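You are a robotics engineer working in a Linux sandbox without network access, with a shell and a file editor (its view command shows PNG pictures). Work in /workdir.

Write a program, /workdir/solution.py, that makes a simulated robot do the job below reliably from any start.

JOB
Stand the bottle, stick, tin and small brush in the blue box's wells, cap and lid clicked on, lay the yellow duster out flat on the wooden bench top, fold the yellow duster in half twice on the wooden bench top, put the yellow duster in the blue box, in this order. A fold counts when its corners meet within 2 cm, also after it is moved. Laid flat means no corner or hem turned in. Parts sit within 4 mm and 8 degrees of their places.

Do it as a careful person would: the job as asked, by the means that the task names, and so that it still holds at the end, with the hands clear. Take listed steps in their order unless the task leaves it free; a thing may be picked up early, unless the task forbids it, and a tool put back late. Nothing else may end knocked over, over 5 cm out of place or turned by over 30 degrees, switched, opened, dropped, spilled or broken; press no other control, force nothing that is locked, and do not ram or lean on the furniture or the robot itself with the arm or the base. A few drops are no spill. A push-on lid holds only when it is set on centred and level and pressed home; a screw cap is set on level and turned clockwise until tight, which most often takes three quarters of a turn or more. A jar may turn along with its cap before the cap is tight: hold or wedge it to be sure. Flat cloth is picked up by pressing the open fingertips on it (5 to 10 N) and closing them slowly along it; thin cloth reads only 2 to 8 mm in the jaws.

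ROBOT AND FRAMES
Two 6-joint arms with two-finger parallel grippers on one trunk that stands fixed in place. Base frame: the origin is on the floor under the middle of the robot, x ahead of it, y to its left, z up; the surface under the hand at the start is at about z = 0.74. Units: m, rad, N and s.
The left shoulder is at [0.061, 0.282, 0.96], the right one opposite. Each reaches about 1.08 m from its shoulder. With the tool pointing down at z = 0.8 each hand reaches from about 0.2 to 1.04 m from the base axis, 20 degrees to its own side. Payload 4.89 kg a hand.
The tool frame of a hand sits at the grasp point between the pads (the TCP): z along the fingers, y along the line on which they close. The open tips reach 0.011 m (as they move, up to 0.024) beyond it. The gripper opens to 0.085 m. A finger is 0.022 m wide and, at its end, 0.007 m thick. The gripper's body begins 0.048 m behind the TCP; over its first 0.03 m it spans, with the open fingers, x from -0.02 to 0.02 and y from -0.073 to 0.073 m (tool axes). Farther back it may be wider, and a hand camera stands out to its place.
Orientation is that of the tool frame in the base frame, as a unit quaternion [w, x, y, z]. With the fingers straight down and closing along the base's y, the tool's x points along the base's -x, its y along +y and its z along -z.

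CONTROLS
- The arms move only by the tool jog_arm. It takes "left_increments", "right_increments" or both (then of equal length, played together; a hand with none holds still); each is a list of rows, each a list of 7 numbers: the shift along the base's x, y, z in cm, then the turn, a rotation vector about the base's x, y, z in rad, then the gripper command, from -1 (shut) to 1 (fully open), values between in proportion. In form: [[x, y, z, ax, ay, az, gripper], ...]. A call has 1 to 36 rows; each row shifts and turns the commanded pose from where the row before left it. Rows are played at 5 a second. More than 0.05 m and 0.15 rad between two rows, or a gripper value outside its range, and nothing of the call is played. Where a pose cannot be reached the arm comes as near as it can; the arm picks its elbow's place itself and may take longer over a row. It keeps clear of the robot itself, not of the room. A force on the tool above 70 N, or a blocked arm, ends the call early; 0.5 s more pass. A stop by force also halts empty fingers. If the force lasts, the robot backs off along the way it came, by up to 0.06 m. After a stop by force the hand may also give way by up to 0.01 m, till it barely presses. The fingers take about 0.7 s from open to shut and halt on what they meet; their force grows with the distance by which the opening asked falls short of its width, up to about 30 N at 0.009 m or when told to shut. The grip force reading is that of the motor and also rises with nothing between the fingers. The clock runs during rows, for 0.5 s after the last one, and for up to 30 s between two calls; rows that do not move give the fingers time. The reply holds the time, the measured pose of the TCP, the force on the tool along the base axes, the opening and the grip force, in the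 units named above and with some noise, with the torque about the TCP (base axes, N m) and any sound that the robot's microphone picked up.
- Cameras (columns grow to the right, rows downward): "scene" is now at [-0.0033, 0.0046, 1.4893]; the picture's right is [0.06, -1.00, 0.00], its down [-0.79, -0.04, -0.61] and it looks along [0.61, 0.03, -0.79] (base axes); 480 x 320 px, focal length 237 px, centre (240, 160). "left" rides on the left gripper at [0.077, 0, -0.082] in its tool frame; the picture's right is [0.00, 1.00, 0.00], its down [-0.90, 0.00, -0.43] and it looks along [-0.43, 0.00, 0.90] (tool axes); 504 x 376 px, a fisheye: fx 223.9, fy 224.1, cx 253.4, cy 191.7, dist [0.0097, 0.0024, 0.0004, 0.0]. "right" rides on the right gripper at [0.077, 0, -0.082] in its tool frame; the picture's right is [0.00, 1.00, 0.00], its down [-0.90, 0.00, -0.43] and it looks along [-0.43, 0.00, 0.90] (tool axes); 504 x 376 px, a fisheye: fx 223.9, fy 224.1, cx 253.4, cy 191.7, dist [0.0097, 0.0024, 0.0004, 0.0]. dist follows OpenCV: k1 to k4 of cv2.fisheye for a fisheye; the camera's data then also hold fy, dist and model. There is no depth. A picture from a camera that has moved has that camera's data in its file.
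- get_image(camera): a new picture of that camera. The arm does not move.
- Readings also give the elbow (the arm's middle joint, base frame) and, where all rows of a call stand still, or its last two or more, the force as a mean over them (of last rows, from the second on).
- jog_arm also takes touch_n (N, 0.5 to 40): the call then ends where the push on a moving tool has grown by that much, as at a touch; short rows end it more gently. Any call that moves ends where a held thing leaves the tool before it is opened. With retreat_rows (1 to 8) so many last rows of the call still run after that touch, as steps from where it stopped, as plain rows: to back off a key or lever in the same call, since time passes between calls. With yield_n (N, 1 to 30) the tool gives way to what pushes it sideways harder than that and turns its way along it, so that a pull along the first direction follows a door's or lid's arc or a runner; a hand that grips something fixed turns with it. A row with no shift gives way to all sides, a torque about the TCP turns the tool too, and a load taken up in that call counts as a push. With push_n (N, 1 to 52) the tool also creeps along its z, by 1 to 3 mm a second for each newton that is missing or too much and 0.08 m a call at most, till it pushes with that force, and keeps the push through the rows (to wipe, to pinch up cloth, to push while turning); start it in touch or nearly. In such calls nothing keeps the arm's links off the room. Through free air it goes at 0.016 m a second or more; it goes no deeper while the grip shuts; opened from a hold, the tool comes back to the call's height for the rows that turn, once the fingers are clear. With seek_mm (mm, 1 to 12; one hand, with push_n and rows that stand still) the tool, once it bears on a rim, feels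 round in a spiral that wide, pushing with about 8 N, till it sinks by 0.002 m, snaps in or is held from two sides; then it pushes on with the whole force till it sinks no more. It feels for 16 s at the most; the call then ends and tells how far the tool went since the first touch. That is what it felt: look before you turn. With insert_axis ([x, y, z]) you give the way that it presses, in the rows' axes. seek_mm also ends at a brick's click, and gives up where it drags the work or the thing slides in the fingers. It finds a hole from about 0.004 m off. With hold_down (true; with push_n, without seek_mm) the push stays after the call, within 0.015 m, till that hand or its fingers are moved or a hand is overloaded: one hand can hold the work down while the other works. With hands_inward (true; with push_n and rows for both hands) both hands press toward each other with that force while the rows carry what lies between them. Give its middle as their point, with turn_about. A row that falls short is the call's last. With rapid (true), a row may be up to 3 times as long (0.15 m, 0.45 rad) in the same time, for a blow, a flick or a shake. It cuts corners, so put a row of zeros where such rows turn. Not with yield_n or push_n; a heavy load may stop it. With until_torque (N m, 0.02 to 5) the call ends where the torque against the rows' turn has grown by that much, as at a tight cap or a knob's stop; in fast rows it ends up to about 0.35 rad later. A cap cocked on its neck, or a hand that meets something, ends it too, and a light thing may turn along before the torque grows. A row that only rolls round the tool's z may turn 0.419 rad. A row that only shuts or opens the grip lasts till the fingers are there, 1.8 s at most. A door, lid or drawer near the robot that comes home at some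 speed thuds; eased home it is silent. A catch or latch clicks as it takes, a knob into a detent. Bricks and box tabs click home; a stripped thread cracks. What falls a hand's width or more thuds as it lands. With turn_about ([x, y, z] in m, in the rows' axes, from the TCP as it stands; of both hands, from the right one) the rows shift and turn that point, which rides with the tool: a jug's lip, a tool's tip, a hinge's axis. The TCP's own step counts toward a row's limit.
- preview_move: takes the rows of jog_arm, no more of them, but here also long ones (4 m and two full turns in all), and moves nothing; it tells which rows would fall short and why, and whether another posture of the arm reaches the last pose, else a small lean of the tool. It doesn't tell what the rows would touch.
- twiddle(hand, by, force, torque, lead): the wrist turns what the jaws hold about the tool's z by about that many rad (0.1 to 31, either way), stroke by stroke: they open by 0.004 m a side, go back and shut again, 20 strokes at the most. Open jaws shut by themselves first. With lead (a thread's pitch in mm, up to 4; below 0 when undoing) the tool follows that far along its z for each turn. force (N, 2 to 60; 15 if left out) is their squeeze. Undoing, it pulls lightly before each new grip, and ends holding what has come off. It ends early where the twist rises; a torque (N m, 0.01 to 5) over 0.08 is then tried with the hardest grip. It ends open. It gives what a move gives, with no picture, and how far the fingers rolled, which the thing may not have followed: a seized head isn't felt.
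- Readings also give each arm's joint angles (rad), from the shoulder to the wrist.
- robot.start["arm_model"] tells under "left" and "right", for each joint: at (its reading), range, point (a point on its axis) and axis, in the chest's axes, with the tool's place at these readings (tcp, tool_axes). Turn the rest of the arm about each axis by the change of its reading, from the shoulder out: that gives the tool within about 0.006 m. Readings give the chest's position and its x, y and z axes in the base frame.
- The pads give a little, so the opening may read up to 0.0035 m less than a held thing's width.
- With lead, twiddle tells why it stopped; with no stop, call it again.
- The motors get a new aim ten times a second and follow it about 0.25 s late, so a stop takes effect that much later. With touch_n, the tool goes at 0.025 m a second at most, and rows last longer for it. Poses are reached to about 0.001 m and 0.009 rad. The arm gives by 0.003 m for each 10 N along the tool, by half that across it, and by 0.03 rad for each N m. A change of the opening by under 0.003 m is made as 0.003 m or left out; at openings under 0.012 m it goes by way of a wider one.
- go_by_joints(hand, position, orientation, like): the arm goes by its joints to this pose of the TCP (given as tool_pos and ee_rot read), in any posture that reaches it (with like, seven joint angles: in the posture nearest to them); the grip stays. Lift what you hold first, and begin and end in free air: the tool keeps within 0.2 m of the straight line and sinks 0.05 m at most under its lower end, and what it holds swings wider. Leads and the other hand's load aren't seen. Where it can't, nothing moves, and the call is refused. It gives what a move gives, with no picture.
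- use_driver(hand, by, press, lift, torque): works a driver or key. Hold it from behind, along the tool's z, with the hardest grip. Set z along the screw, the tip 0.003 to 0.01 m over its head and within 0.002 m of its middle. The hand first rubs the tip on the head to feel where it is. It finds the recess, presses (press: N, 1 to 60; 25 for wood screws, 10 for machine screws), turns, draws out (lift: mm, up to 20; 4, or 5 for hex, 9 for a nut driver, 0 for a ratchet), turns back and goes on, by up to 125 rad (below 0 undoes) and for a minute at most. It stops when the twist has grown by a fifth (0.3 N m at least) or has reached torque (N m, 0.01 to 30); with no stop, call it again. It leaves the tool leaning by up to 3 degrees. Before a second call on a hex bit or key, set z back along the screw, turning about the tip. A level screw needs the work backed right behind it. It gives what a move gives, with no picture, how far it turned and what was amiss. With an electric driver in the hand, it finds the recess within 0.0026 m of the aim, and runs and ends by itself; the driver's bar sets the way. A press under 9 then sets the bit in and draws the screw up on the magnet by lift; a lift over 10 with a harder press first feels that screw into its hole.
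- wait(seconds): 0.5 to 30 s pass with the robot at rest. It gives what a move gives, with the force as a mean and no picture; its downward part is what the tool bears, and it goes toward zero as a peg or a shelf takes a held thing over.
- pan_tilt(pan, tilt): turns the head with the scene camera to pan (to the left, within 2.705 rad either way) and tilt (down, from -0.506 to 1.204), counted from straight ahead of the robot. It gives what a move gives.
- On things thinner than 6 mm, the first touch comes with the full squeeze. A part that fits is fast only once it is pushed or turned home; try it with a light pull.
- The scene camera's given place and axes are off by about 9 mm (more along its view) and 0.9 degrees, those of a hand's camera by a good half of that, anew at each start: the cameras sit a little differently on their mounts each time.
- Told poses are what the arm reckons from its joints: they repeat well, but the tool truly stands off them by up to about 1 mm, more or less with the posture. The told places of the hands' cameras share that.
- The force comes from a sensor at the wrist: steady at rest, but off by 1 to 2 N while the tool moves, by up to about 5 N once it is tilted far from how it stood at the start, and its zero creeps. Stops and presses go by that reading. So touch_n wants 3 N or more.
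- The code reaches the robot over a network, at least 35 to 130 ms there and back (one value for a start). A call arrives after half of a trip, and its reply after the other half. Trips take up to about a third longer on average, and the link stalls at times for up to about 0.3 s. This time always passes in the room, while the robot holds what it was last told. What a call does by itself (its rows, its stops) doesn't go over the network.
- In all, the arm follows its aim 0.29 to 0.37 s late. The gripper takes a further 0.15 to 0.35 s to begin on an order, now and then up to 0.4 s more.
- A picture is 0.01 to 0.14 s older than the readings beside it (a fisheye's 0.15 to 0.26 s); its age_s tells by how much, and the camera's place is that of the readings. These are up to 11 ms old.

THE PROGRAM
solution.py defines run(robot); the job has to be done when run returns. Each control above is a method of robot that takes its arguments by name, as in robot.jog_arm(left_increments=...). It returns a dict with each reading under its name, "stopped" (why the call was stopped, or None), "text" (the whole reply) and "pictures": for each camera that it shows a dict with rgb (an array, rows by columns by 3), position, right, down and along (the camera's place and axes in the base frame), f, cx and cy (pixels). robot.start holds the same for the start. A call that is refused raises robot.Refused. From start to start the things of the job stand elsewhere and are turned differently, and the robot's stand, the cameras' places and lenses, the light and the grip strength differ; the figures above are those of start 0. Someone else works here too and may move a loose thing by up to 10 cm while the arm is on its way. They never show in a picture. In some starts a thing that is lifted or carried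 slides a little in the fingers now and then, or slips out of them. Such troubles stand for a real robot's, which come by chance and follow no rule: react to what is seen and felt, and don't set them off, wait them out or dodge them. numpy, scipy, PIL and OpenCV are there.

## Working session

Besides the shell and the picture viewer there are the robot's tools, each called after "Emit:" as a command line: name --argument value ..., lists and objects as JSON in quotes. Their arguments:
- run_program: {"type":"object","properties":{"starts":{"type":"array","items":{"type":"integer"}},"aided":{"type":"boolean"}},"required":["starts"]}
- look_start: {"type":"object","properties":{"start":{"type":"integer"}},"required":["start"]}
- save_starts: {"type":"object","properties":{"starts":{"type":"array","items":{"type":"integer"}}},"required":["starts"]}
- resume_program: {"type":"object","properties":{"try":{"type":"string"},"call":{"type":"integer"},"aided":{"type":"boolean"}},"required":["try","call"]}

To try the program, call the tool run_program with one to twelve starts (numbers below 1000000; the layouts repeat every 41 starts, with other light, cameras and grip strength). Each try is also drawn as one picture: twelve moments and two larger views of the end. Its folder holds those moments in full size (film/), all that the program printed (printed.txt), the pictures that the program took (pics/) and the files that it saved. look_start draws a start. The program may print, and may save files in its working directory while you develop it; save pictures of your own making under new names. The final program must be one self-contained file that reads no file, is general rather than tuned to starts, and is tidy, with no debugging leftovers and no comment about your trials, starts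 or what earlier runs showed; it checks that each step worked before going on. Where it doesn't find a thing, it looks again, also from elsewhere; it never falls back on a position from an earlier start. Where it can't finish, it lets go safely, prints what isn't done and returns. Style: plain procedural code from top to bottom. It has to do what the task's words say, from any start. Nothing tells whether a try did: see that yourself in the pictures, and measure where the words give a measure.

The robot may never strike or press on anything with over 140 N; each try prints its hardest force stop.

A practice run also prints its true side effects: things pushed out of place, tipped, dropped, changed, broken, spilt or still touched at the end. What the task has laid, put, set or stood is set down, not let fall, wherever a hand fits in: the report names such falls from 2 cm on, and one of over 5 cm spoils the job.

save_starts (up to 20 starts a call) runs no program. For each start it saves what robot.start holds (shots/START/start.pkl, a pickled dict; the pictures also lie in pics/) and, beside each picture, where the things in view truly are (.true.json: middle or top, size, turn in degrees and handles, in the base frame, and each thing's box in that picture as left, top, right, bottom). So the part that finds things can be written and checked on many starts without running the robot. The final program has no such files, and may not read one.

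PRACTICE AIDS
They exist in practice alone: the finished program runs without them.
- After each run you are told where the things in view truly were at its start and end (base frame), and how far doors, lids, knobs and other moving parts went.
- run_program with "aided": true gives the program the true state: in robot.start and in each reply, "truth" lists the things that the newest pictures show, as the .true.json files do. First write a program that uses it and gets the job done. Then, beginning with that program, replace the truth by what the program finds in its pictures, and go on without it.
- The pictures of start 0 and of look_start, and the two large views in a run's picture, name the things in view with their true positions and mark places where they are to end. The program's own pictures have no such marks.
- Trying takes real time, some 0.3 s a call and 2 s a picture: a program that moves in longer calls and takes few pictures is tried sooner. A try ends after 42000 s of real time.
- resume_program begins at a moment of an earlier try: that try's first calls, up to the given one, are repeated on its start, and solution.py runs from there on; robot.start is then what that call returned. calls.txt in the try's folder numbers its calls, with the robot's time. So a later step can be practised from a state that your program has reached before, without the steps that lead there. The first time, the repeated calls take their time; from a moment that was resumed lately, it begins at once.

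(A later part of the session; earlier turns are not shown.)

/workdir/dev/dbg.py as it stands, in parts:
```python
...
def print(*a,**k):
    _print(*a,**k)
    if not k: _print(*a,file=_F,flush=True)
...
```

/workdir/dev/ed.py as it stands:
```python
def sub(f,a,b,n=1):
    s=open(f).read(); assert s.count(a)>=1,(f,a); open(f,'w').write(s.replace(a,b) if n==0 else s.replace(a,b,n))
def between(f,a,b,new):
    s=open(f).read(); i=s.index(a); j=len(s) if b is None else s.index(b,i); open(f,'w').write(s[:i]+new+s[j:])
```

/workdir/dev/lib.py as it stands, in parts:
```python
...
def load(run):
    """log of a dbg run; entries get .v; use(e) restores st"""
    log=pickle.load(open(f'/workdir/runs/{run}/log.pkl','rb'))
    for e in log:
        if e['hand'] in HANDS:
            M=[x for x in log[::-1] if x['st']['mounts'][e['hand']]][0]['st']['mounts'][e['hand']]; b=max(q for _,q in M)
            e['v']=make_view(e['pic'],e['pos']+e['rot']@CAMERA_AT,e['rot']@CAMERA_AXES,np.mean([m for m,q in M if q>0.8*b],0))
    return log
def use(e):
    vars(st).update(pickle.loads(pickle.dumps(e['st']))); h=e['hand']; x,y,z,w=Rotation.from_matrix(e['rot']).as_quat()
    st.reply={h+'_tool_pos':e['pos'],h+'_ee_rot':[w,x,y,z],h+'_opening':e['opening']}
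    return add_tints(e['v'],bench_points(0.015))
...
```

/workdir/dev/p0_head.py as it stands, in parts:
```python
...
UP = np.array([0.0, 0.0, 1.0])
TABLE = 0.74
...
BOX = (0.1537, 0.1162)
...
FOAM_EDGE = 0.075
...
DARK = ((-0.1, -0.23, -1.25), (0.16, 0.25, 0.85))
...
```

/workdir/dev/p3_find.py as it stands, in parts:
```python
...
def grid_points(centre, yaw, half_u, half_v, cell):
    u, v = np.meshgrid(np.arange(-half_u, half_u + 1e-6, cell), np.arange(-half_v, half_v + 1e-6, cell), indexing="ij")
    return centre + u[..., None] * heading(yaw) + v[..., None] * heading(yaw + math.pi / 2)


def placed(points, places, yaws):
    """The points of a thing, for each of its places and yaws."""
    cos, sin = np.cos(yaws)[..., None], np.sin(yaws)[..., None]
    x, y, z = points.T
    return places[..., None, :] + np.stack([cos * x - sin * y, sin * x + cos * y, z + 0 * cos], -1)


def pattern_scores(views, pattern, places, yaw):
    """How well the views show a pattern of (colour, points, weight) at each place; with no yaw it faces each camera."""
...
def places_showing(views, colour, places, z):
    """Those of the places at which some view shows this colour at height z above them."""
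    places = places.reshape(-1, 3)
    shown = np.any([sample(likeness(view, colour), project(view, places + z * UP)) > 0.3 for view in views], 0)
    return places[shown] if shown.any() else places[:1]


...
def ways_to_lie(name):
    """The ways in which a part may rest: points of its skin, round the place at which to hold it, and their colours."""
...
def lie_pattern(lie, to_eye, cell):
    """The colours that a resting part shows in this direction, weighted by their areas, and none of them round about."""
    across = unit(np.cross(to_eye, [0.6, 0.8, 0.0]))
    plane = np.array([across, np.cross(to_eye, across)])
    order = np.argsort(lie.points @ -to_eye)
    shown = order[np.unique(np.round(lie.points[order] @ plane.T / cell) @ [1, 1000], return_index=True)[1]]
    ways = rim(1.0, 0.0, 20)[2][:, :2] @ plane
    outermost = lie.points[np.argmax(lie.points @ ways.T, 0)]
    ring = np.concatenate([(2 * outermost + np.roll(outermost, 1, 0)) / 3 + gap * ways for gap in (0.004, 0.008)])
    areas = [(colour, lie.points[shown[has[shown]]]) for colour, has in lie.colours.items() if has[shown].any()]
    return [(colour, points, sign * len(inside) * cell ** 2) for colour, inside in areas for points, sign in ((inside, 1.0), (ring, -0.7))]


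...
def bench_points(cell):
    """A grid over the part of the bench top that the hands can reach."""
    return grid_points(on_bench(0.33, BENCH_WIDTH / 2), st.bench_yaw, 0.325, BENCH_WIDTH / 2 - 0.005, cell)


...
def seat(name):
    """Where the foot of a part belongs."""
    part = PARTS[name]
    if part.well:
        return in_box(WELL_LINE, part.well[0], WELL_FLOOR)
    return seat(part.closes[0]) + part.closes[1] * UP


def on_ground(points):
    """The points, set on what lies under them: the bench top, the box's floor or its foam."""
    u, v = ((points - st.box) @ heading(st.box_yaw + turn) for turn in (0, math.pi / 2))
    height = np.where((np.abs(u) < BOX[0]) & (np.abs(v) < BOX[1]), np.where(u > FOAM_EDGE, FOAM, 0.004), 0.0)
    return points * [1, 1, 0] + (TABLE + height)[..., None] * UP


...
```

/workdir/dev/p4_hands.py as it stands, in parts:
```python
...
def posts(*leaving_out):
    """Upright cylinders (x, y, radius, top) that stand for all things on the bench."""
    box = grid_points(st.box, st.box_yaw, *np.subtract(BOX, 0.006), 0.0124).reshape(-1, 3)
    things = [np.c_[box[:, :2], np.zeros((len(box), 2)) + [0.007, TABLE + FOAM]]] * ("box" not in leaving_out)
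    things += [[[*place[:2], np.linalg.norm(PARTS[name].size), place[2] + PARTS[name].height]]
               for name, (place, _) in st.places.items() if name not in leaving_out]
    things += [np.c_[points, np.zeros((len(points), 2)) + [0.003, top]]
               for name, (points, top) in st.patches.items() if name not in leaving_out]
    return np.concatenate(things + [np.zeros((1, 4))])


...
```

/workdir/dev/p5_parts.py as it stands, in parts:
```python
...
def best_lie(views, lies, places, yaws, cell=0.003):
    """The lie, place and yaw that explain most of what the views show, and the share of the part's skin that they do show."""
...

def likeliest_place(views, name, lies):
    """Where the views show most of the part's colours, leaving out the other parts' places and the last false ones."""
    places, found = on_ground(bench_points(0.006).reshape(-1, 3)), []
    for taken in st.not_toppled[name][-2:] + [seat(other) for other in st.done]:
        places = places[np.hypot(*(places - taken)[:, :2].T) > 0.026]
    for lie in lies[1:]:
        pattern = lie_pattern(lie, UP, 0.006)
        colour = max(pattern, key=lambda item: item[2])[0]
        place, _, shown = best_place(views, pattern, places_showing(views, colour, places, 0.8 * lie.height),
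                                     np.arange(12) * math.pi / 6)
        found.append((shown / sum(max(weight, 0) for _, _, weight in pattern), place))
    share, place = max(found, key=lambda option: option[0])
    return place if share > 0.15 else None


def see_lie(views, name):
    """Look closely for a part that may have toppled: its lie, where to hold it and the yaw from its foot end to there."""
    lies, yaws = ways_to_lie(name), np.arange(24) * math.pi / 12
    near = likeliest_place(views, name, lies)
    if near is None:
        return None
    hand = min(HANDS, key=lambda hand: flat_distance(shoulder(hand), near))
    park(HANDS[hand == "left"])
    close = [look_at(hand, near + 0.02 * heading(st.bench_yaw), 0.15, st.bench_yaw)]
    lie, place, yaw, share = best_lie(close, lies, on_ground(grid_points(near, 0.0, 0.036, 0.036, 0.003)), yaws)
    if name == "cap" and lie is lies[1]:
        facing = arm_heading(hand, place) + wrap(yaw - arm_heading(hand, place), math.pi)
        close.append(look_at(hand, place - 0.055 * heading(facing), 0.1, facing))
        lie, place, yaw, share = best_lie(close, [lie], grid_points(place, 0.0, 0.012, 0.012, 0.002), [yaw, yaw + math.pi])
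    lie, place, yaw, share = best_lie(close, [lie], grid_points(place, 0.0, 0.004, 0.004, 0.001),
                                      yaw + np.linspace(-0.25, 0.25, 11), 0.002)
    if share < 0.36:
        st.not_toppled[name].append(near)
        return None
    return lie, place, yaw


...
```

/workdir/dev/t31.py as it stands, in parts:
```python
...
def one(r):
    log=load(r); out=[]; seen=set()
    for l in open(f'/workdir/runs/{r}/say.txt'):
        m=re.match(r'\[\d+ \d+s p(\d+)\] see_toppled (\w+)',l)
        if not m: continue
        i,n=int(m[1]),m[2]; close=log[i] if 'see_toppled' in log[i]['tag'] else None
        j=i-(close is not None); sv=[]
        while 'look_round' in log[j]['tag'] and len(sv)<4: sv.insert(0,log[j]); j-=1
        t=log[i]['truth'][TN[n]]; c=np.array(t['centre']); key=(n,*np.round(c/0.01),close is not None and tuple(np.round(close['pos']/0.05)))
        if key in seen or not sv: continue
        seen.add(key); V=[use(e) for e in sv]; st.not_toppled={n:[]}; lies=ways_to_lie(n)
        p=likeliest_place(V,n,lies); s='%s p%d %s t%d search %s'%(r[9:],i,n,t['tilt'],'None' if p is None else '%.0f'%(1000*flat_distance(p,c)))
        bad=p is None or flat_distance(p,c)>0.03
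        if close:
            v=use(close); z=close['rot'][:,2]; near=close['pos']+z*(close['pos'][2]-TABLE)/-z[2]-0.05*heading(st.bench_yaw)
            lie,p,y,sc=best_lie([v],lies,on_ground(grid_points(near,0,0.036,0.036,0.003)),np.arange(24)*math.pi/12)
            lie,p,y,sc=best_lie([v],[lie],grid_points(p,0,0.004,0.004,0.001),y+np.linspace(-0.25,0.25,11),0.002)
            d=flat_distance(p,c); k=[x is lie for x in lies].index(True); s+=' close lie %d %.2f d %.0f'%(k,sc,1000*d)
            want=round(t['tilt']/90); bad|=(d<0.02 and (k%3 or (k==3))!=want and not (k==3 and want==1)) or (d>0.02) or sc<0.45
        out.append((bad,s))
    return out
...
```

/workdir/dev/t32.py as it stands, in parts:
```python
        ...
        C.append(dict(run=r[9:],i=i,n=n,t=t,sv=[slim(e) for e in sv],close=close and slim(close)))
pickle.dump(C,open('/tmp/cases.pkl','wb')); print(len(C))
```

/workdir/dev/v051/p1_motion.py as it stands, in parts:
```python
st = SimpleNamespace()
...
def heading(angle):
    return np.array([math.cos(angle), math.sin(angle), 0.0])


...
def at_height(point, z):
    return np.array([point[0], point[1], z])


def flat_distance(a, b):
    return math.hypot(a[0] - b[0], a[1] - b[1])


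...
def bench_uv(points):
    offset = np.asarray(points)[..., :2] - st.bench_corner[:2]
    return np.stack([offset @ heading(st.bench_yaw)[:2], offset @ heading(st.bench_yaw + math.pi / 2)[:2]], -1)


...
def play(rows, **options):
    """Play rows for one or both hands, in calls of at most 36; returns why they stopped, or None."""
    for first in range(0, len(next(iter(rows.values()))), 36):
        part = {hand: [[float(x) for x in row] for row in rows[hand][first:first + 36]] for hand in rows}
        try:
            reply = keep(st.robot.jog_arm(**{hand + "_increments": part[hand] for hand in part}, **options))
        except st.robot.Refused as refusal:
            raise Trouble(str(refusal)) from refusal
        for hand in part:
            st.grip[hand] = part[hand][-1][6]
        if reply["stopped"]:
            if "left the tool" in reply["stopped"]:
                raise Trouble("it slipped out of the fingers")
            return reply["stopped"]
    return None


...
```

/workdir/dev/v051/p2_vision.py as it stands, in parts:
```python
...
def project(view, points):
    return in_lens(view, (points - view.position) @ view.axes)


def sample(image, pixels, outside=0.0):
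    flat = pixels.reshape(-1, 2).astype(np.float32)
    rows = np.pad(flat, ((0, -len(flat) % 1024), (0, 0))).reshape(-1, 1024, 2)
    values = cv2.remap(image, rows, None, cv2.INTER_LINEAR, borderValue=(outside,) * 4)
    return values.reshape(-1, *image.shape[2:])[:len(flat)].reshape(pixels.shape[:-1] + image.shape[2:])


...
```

View /tmp/m.png

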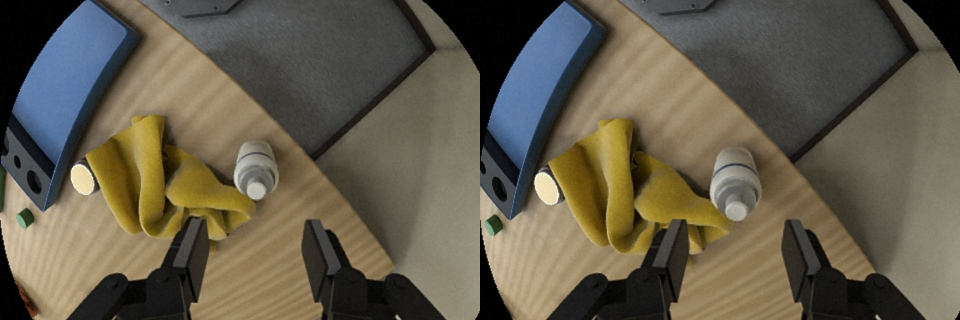

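```bash
cd /workdir/dev; cat > /tmp/e.py <<'E'
from ed import *
sub('p1_motion.py','''            if "left the tool" in reply["stopped"]:
''','''            if "left the tool" in reply["stopped"] and any(row[6] == -1 for hand in part for row in part[hand]):
''')
sub('p3_find.py','(ring, -0.7)','(ring, -1.3)')
sub('p4_hands.py','''    box = grid_points(st.box, st.box_yaw, *np.subtract(BOX, 0.006), 0.0124).reshape(-1, 3)
''','''    box = grid_points(np.zeros(3), 0.0, *np.subtract(BOX, 0.006), 0.0122).reshape(-1, 3)
    box = box[(box[:, 0] > FOAM_EDGE) | np.any(np.abs(box[:, :2]) > np.subtract(BOX, 0.012), 1)]
    box = placed(box, st.box, np.array(st.box_yaw))
''')
between('p5_parts.py','def likeliest_place','def see_lie','''def likeliest_place(views, name, lies):
    """Where the views show the part best, leaving out the other parts' places and the last false ones; or None."""
    places, yaws = on_ground(bench_points(0.006)[2:-2, 2:-2].reshape(-1, 3)), np.arange(12) * math.pi / 6
    for taken in st.not_toppled[name][-2:] + [seat(other) for other in st.done]:
        places = places[np.hypot(*(places - taken)[:, :2].T) > 0.026]
    found = []
    for lie in lies:
        pattern = lie_pattern(lie, UP, 0.006)
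        colour = max(pattern, key=lambda item: item[2])[0]
        free = places_showing(views, colour, places[(places[:, 2] < TABLE + 0.02) | (colour != DARK)], 0.8 * lie.height)
        scores = np.max([pattern_scores(views, pattern, free, yaw) for yaw in yaws], 0)
        for _ in range(3):
            near = free[np.argmax(scores)]
            scores[np.hypot(*(free - near)[:, :2].T) < 0.04] = -np.inf
            seeing = [view for view in views if np.isfinite(sample(view.tint, project(view, near), np.nan)).all()]
            if seeing:
                found.append(best_lie(seeing, [lie], grid_points(near, 0.0, 0.009, 0.009, 0.003), yaws, 0.004))
    _, place, _, share = max(found, key=lambda option: option[3], default=(None, None, None, 0.0))
    return place if share > 0.15 else None


''')
E
PYTHONPATH=. python3 /tmp/e.py; cat > t34.py <<'E'
from lib import *
import time
C=pickle.load(open('/tmp/cases.pkl','rb')); t0=time.time(); ok=0
def U(e):
    e=dict(e); e['v']=SimpleNamespace(**vars(e['v'])); e['v'].rgb=np.float32(e['v'].rgb); return use(e)
for c in C[int(sys.argv[1])::2]:
    n,t=c['n'],c['t']; x=np.array(t['centre']); V=[U(e) for e in c['sv']]; st.not_toppled={n:[]}; lies=ways_to_lie(n)
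    if flat_distance(x,seat(n))<0.006: continue
    p=likeliest_place(V,n,lies); s='%s p%d %s t%d search %s'%(c['run'],c['i'],n,t['tilt'],'None' if p is None else '%.0f %s'%(1000*flat_distance(p,x),np.round(bench_uv(p)*100)))
    bad=p is None or flat_distance(p,x)>0.025
    if c['close']:
        e=c['close']; v=U(e); z=e['rot'][:,2]; near=e['pos']+z*(e['pos'][2]-TABLE)/-z[2]-0.05*heading(st.bench_yaw)
        if flat_distance(near,x)<0.06: near=at_height(x,TABLE)+0.006
        lie,p,y,sc=best_lie([v],lies,on_ground(grid_points(near,0,0.027,0.027,0.003)),np.arange(24)*math.pi/12)
        lie,p,y,sc=best_lie([v],[lie],grid_points(p,0,0.004,0.004,0.001),y+np.linspace(-0.25,0.25,11),0.002)
        d=flat_distance(p,x); k=[q is lie for q in lies].index(True); s+=' close lie %d %.2f d %.0f'%(k,sc,1000*d)
        want=round(t['tilt']/90); bad|=(sc>0.3) if d>0.03 else (k!=want or sc<0.42)
    if bad: print(s,flush=True)
    else: ok+=1
print('ok',ok,time.time()-t0)
E
(timeout 560 python3 t34.py 0 > /tmp/o0 2>&1 &  timeout 560 python3 t34.py 1 > /tmp/o1 2>&1; wait); cat /tmp/o0 /tmp/o1
```

```text
1 p9 bottle t90 search 180 [31. 34.] close lie 1 0.56 d 5
10 p26 brush t90 search 6 [42. 59.] close lie 2 0.33 d 420
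10 p53 brush t90 search 7 [39. 49.] close lie 2 0.34 d 323
18 p47 tin t0 search 20 [46. 23.] close lie 0 0.39 d 0
2 p103 cap t91 search 355 [40.  6.] close lie 1 0.38 d 310
2 p138 cap t91 search 355 [40.  6.] close lie 2 0.04 d 219
20 p31 brush t0 search 2 [43. 40.] close lie 2 0.34 d 283
22 p17 tin t91 search 3 [31. 44.] close lie 1 0.38 d 6
22 p69 tin t90 search 292 [36. 60.] close lie 1 0.54 d 3
24 p9 bottle t90 search 318 [28. 37.] close lie 1 0.37 d 10
27 p171 cap t180 search 1 [ 7. 59.] close lie 1 0.38 d 579
ok 33 247.60802817344666
1 p15 bottle t0 search 177 [31. 34.] close lie 0 0.51 d 180
10 p21 brush t90 search 6 [42. 59.] close lie 2 0.31 d 352
2 p97 cap t91 search 357 [40.  6.] close lie 1 0.00 d 296
2 p108 cap t91 search 359 [40.  6.] close lie 1 0.01 d 203
2 p153 cap t91 search 355 [40.  6.] close lie 1 0.38 d 310
27 p17 tin t90 search 2 [31. 53.] close lie 1 0.41 d 11
3 p33 brush t0 search 2 [45. 30.] close lie 2 0.30 d 215
4 p139 cap t60 search 393 [52. 11.] close lie 1 0.01 d 121
ok 36 198.3190279006958
```

```bash
cd /workdir/dev; ls; cat build.sh; wc -l p*.py; cat p0_head.py p1_motion.py
```

```text
base.py
build.sh
c1.py
c10.py
c11.py
c12.py
c13.py
c14.py
c15.py
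c16.py
c17.py
c18.py
c19.py
c2.py
c20.py
c21.py
c22.py
c23.py
c24.py
c25.py
c26.py
c3.py
c4.py
c5.py
c6.py
c7.py
c8.py
c9.py
d1.py
data.py
dbg.py
dbg_close.py
dbg_cloth.py
dbg_parts.py
dbg_prev.py
dbg_skip.py
dbg_top.py
dbg_v.py
dbg_var.py
e1.py
e2.py
ed.py
lib.py
mont.py
old_p0_048.py
old_p7_048.py
old_p7_v1.txt
old_p8_048.py
p0_head.py
p1_motion.py
p2_vision.py
p3_find.py
p4_hands.py
p5_parts.py
p6_cloth.py
p7_flat.py
p8_fold.py
p9_run.py
raw.py
show.py
smoke.py
t1.py
t10.py
t11.py
t12.py
t13.py
t14.py
t15.py
t16.py
t17.py
t18.py
t19.py
t2.py
t20.py
t21.py
t22.py
t23.py
t24.py
t25.py
t26.py
t27.py
t28.py
t29.py
t3.py
t30.py
t31.py
t32.py
t33.py
t34.py
t4.py
t5.py
t6.py
t7.py
t8.py
t9.py
tab.py
tab2.py
tmp.py
top.py
v051
vis.py
zp.py
#!/bin/sh
cd /workdir/dev; cat p[0-9]*.py "$@" > ../solution.py; python3 -m py_compile ../solution.py && (python3 -m pyflakes ../solution.py 2>/dev/null | head); wc -l ../solution.py
   93 p0_head.py
  214 p1_motion.py
  139 p2_vision.py
  260 p3_find.py
  187 p4_hands.py
  381 p5_parts.py
   57 p6_cloth.py
  293 p7_flat.py
  153 p8_fold.py
   38 p9_run.py
 1815 total
"""Pack the care kit, lay the duster out flat, fold it twice and put it in the box."""
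import math
from types import SimpleNamespace

import cv2
import numpy as np
from scipy.ndimage import gaussian_filter1d
from scipy.optimize import least_squares
from scipy.spatial.transform import Rotation

HANDS = ("left", "right")
SIDE = {"left": 1.0, "right": -1.0}
UP = np.array([0.0, 0.0, 1.0])
TABLE = 0.74
FULL_OPEN = 0.085
CAMERA_AT = np.array([0.078, 0.0, -0.0809])
CAMERA_AXES = np.array([[0.0, -0.9027, -0.4303], [1.0, 0.0, 0.0], [0.0, -0.4303, 0.9027]])
LONGEST_STRETCH = 0.808
NO_LEAN = np.zeros(2)
PARK = {"left": np.array([0.45, 0.36, 1.02]), "right": np.array([0.42, -0.5, 1.02])}
LOOKOUTS = (("right", 0.42, 0.32), ("left", 0.34, 0.6), ("left", 0.16, 0.52), ("left", 0.16, 0.26))

BENCH_WIDTH = 0.8
BOX = (0.1537, 0.1162)
FOAM = 0.031
FOAM_EDGE = 0.075
WELL_LINE = 0.113
WELL_FLOOR = 0.014
LANE = 0.52
DUSTER = 0.31
OVERHANG = 0.016
INSET = 0.026
TURN_SLIP = 1.09
SPLAY = {"left": 0.0, "right": 0.25}
MOST_TILT = {"left": 1.1, "right": 0.69}
LANDING = ({"left": (-0.001, -0.001), "right": (0.003, -0.001)}, {"left": (0.0045, 0.0), "right": (0.0045, 0.0)})
DRAPE = ((0.003, 0.03, 1.0), (0.02, 0.15, 0.5), (-0.045, 0.29, 0.1), (-0.04, 0.26, 0.1), (0.06, 0.235, 0.1), (0.17, 0.17, 0.25),
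         (0.255, 0.12, 0.4), (0.297, 0.09, 0.45), (0.185, 0.095, 0.55), (0.13, 0.06, 0.7), (0.095, 0.04, 0.7))
DRAPE_AGAIN = ((0.05, 0.2, 0.4), (0.0, 0.32, 0.1), (-0.045, 0.32, 0.1)) + DRAPE[3:]
INTO_BOX = ((0.062, 0.2, 0.3), (0.062, 0.16, 0.3), (-0.01, 0.085, 0.45), (-0.07, 0.035, 0.6), (-0.098, 0.019, 0.62))
SCOOP = ((-0.004, -0.028), (-0.005, -0.016), (-0.011, -0.005), (-0.009, 0.001), (-0.003, 0.002))

# A colour: how its tints (red/green, green/blue, brightness) differ from the wood's, and their tolerances.
WOOD = ((0.0, 0.0, 0.0), (0.07, 0.1, 0.6))
BLUE = ((-0.45, -0.6, -0.2), (0.25, 0.25, 0.9))
YELLOW = ((0.04, 0.75, -0.45), (0.17, 0.4, 1.0))
GREEN = ((-0.55, 0.05, -0.4), (0.3, 0.25, 0.9))
BROWN = ((0.17, -0.02, -0.85), (0.16, 0.27, 0.55))
DARK = ((-0.1, -0.23, -1.25), (0.16, 0.25, 0.85))
HOLLOW = ((-0.45, -0.05, -1.6), (0.35, 0.35, 0.85))
METAL = ((-0.14, -0.23, 0.0), (0.13, 0.2, 0.7))
GREY_FOAM = ((-0.18, -0.3, -0.65), (0.14, 0.17, 0.45))

# A part: its height, its colour and the patch that has it, its tiers (radius or half sides, foot, top),
# how far below its top the fingertips hold it, and either its well (offset along the row of wells, size)
# or the part that it closes and how high its foot sits above that part's.
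PARTS = {
    "bottle": SimpleNamespace(
        size=0.019, height=0.1, colour=((-0.11, -0.2, 0.0), (0.1, 0.14, 0.55)), patch=(0.019, 0.01, 0.078),
        tiers=[(0.019, 0.0, 0.068), (0.0135, 0.088, 0.088), (0.0067, 0.0995, 0.0995)],
        depth=0.048, well=(0.0805, 0.0203), closes=()),
    "stick": SimpleNamespace(
        size=0.0105, height=0.058, colour=((0.7, -0.16, -0.5), (0.42, 0.25, 0.9)), patch=(0.0105, 0.006, 0.058),
        tiers=[(0.0097, 0.0, 0.0575), (0.0097, 0.0575, 0.0575)],
        depth=0.024, well=(0.0294, 0.01126), closes=()),
    "tin": SimpleNamespace(
        size=0.024, height=0.038, colour=((0.0, 0.24, 0.18), (0.11, 0.17, 0.35)), patch=(0.02, 0.038, 0.038),
        tiers=[(0.0228, 0.0, 0.029), (0.0207, 0.0375, 0.0375)],
        depth=0.017, well=(-0.0256, 0.0253), closes=()),
    "brush": SimpleNamespace(
        size=(0.0275, 0.0135), height=0.034, colour=((0.16, 0.1, -0.25), (0.105, 0.2, 0.65)), patch=((0.0275, 0.0135), 0.03, 0.03),
        tiers=[((0.0275, 0.0135), 0.017, 0.032)],
        depth=0.013, well=(-0.0856, (0.0289, 0.0149)), closes=()),
    "cap": SimpleNamespace(
        size=0.017, height=0.027, colour=((-0.55, 0.1, -0.4), (0.36, 0.3, 0.9)), patch=(0.017, 0.0, 0.027),
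        tiers=[(0.0166, 0.0, 0.0265), (0.0166, 0.0265, 0.0265)],
        depth=0.016, well=None, closes=("bottle", 0.078)),
    "lid": SimpleNamespace(
        size=0.025, height=0.011, colour=((-0.14, -0.24, 0.2), (0.1, 0.17, 0.5)), patch=(0.025, 0.011, 0.011),
        tiers=[(0.0243, 0.009, 0.0102)],
        depth=0.008, well=None, closes=("tin", 0.03)),
}

# For a part that has toppled: how far from its foot it is held, its foot's colour, and the bands
# (colour, radius or half sides, start, end) that lead from there to its top.
SKINS = {
    "bottle": (0.046, METAL, [(METAL, 0.019, 0.0, 0.076), (METAL, 0.0135, 0.076, 0.088), (METAL, 0.0067, 0.088, 0.1)]),
    "stick": (0.034, DARK, [(DARK, 0.0105, 0.0, 0.011), (PARTS["stick"].colour, 0.0105, 0.011, 0.058)]),
    "tin": (0.021, BROWN, [(BROWN, 0.024, 0.0, 0.03), (METAL, 0.0215, 0.03, 0.038)]),
    "brush": (0.024, DARK, [(DARK, (0.026, 0.012), 0.0, 0.016), (PARTS["brush"].colour, (0.0275, 0.0135), 0.016, 0.034)]),
    "cap": (0.018, HOLLOW, [(PARTS["cap"].colour, 0.017, 0.0, 0.027)]),
}

st = SimpleNamespace()


class Trouble(Exception):
    """A step that did not work."""


# ---------------------------------------------------------------- geometry

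def wrap(angle, period=2 * math.pi):
    return (angle + period / 2) % period - period / 2


def heading(angle):
    return np.array([math.cos(angle), math.sin(angle), 0.0])


def bearing(vector):
    return math.atan2(vector[1], vector[0])


def unit(vector):
    return vector / np.linalg.norm(vector)


def at_height(point, z):
    return np.array([point[0], point[1], z])


def flat_distance(a, b):
    return math.hypot(a[0] - b[0], a[1] - b[1])


def attitude(yaw, lean=NO_LEAN):
    """Tool pointing down, camera on the side opposite to yaw, fingers then leant along lean."""
    return (Rotation.from_rotvec([lean[1], -lean[0], 0.0])
            * Rotation.from_euler("yz", [math.pi, yaw]))


def yaw_and_lean(rotation):
    z = rotation.as_matrix()[:, 2]
    lean = z[:2] * math.atan2(math.hypot(z[0], z[1]), -z[2]) / max(math.hypot(z[0], z[1]), 1e-9)
    upright = Rotation.from_rotvec([-lean[1], lean[0], 0.0]) * rotation
    return bearing(-upright.as_matrix()[:, 0]), lean


def tip_length(opening):
    """How far the fingertips reach beyond the TCP at this opening."""
    return math.sqrt(0.0571 ** 2 - (opening / 2 - 0.005) ** 2) - 0.0328


def on_bench(u, v, z=TABLE):
    """A point u from the bench's near end and v from its front edge towards the wall."""
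    return at_height(st.bench_corner + u * heading(st.bench_yaw) + v * heading(st.bench_yaw + math.pi / 2), z)


def bench_uv(points):
    offset = np.asarray(points)[..., :2] - st.bench_corner[:2]
    return np.stack([offset @ heading(st.bench_yaw)[:2], offset @ heading(st.bench_yaw + math.pi / 2)[:2]], -1)


# ---------------------------------------------------------------- the arms' shape and reach

def shoulder(hand):
    return np.array([0.06, 0.42 * SIDE[hand], 0.96])


def arm_heading(hand, wrist):
    d = wrist - shoulder(hand)
    return bearing(d) + SIDE[hand] * math.asin(min(1.0, 0.133 / math.hypot(d[0], d[1])))


def arm_shape(hand, position, rotation):
    """Stretch of the arm, roll of its last joint and balls (x, y, z, radius) that cover its links."""
    axes = rotation.as_matrix()
    z = axes[:, 2]
    wrist = position - 0.242 * z
    angle = arm_heading(hand, wrist)
    ahead, across = heading(angle), heading(angle + math.pi / 2)
    outward = SIDE[hand] * across
    link = np.cross(z, across)
    link /= np.linalg.norm(link)
    inner = wrist - 0.1 * link
    r, h = (inner - shoulder(hand)) @ ahead, inner[2] - 0.96
    stretch = math.hypot(r, h)
    roll = math.atan2(np.cross(link, axes[:, 0]) @ z, -axes[:, 0] @ link)
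    rise = math.atan2(h, r) + math.acos(min(1.0, (0.425 ** 2 + stretch ** 2 - 0.392 ** 2) / (0.85 * stretch)))
    elbow = shoulder(hand) + 0.425 * (math.cos(rise) * ahead + math.sin(rise) * UP)
    outer = inner + 0.127 * outward
    balls = [[*(elbow + (outer - elbow) * s), 0.05] for s in (0.25, 0.5, 0.75)]
    balls += [[*elbow, 0.075], [*(elbow - 0.138 * outward), 0.075], [*outer, 0.06],
              [*(inner + 0.06 * outward), 0.045], [*inner, 0.05], [*(inner - 0.02 * link), 0.05],
              [*wrist, 0.05], [*(position - 0.17 * z), 0.042], [*(position - 0.11 * z), 0.042],
              [*(position + axes @ CAMERA_AT), 0.028]]
    return stretch, roll, np.array(balls)


def wall_gap(balls):
    return float(np.min(BENCH_WIDTH - bench_uv(balls)[:, 1] - balls[:, 3]))


def can_reach(hand, position, yaw, lean=NO_LEAN):
    stretch, roll, balls = arm_shape(hand, position, attitude(yaw, lean))
    over_bench = bench_uv(balls)[:, 0] + balls[:, 3] > -0.008
    return (0.2 < stretch < LONGEST_STRETCH and abs(roll) < 2.95 and wall_gap(balls) > 0.012
            and np.all((balls[:, 2] - balls[:, 3])[over_bench] > TABLE + 0.008))


def least_lean(hand, position, yaw, lean=NO_LEAN, most=1.05):
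    """The lean nearest to the wished one with which the hand gets there, or None."""
    out = heading(bearing(position - shoulder(hand)))[:2]
    to_wall = heading(st.bench_yaw + math.pi / 2)[:2]
    for amount in np.arange(0.0, most, 0.05):
        for way in (out, (out + to_wall) / np.linalg.norm(out + to_wall), to_wall):
            if can_reach(hand, position, yaw, lean + amount * way):
                return lean + amount * way
    return None


# ---------------------------------------------------------------- moving

def keep(reply):
    st.reply = reply
    st.heard += [line for line in reply["text"].splitlines() if line.startswith("heard")]
    return reply


def tool_position(hand):
    return np.array(st.reply[hand + "_tool_pos"])


def tool_rotation(hand):
    w, x, y, z = st.reply[hand + "_ee_rot"]
    return Rotation.from_quat([x, y, z, w])


def tool_yaw(hand):
    return yaw_and_lean(tool_rotation(hand))[0]


def opening(hand):
    return st.reply[hand + "_opening"]


def grip_command(width):
    return float(np.clip(2 * width / FULL_OPEN - 1, -1, 1))


def still_rows(hand, count):
    return [[0.0] * 6 + [st.grip[hand]]] * count


def play(rows, **options):
    """Play rows for one or both hands, in calls of at most 36; returns why they stopped, or None."""
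    for first in range(0, len(next(iter(rows.values()))), 36):
        part = {hand: [[float(x) for x in row] for row in rows[hand][first:first + 36]] for hand in rows}
        try:
            reply = keep(st.robot.jog_arm(**{hand + "_increments": part[hand] for hand in part}, **options))
        except st.robot.Refused as refusal:
            raise Trouble(str(refusal)) from refusal
        for hand in part:
            st.grip[hand] = part[hand][-1][6]
        if reply["stopped"]:
            if "left the tool" in reply["stopped"] and any(row[6] == -1 for hand in part for row in part[hand]):
                raise Trouble("it slipped out of the fingers")
            return reply["stopped"]
    return None


def unwound(hand, position, yaw):
    """The yaw, counted so that the way to it does not cross the last joint's stop."""
    middle = arm_heading(hand, position)
    return middle + wrap(yaw - middle)


def path_rows(paths, step):
    """Rows that lead the hands together through their lists of (position, yaw, lean)."""
    rows, now = {hand: [] for hand in paths}, {}
    for hand in paths:
        yaw, lean = yaw_and_lean(tool_rotation(hand))
        now[hand] = np.r_[tool_position(hand), unwound(hand, tool_position(hand), yaw), lean]
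    for poses in zip(*paths.values()):
        goal = {hand: np.r_[p, unwound(hand, p, yaw), lean] for hand, (p, yaw, lean) in zip(paths, poses)}
        count = math.ceil(max(max(np.linalg.norm(way[:3]) / step, (abs(way[3]) + np.linalg.norm(way[4:])) / 0.145, 1)
                              for way in (goal[hand] - now[hand] for hand in paths)))
        for hand in paths:
            way = np.linspace(now[hand], goal[hand], count + 1)
            for a, b in zip(way, way[1:]):
                turn = attitude(b[3], b[4:]) * attitude(a[3], a[4:]).inv()
                rows[hand].append(np.r_[100 * (b - a)[:3], turn.as_rotvec(), st.grip[hand]].tolist())
        now = goal
    return rows


def travel(paths, step=0.045, rest=0, **options):
    rows = path_rows(paths, step)
    return play({hand: rows[hand] + still_rows(hand, rest) for hand in rows}, **options)


def pose(hand, position, yaw, lean=NO_LEAN):
    """A pose at this place that the hand can take, leaning no more than it must."""
    found = least_lean(hand, position, yaw, lean)
    if found is None:
        raise Trouble("the %s hand cannot reach %s" % (hand, np.round(position, 2)))
    return position, yaw, found


def shift(hand, by, step=0.045, rest=0, **options):
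    return travel({hand: [(tool_position(hand) + by, *yaw_and_lean(tool_rotation(hand)))]}, step, rest, **options)


def set_jaws(hands, width, count=1):
    goal = grip_command(width)
    play({hand: [[0.0] * 6 + [g] for g in np.linspace(st.grip[hand], goal, count + 1)[1:]] for hand in hands})
```

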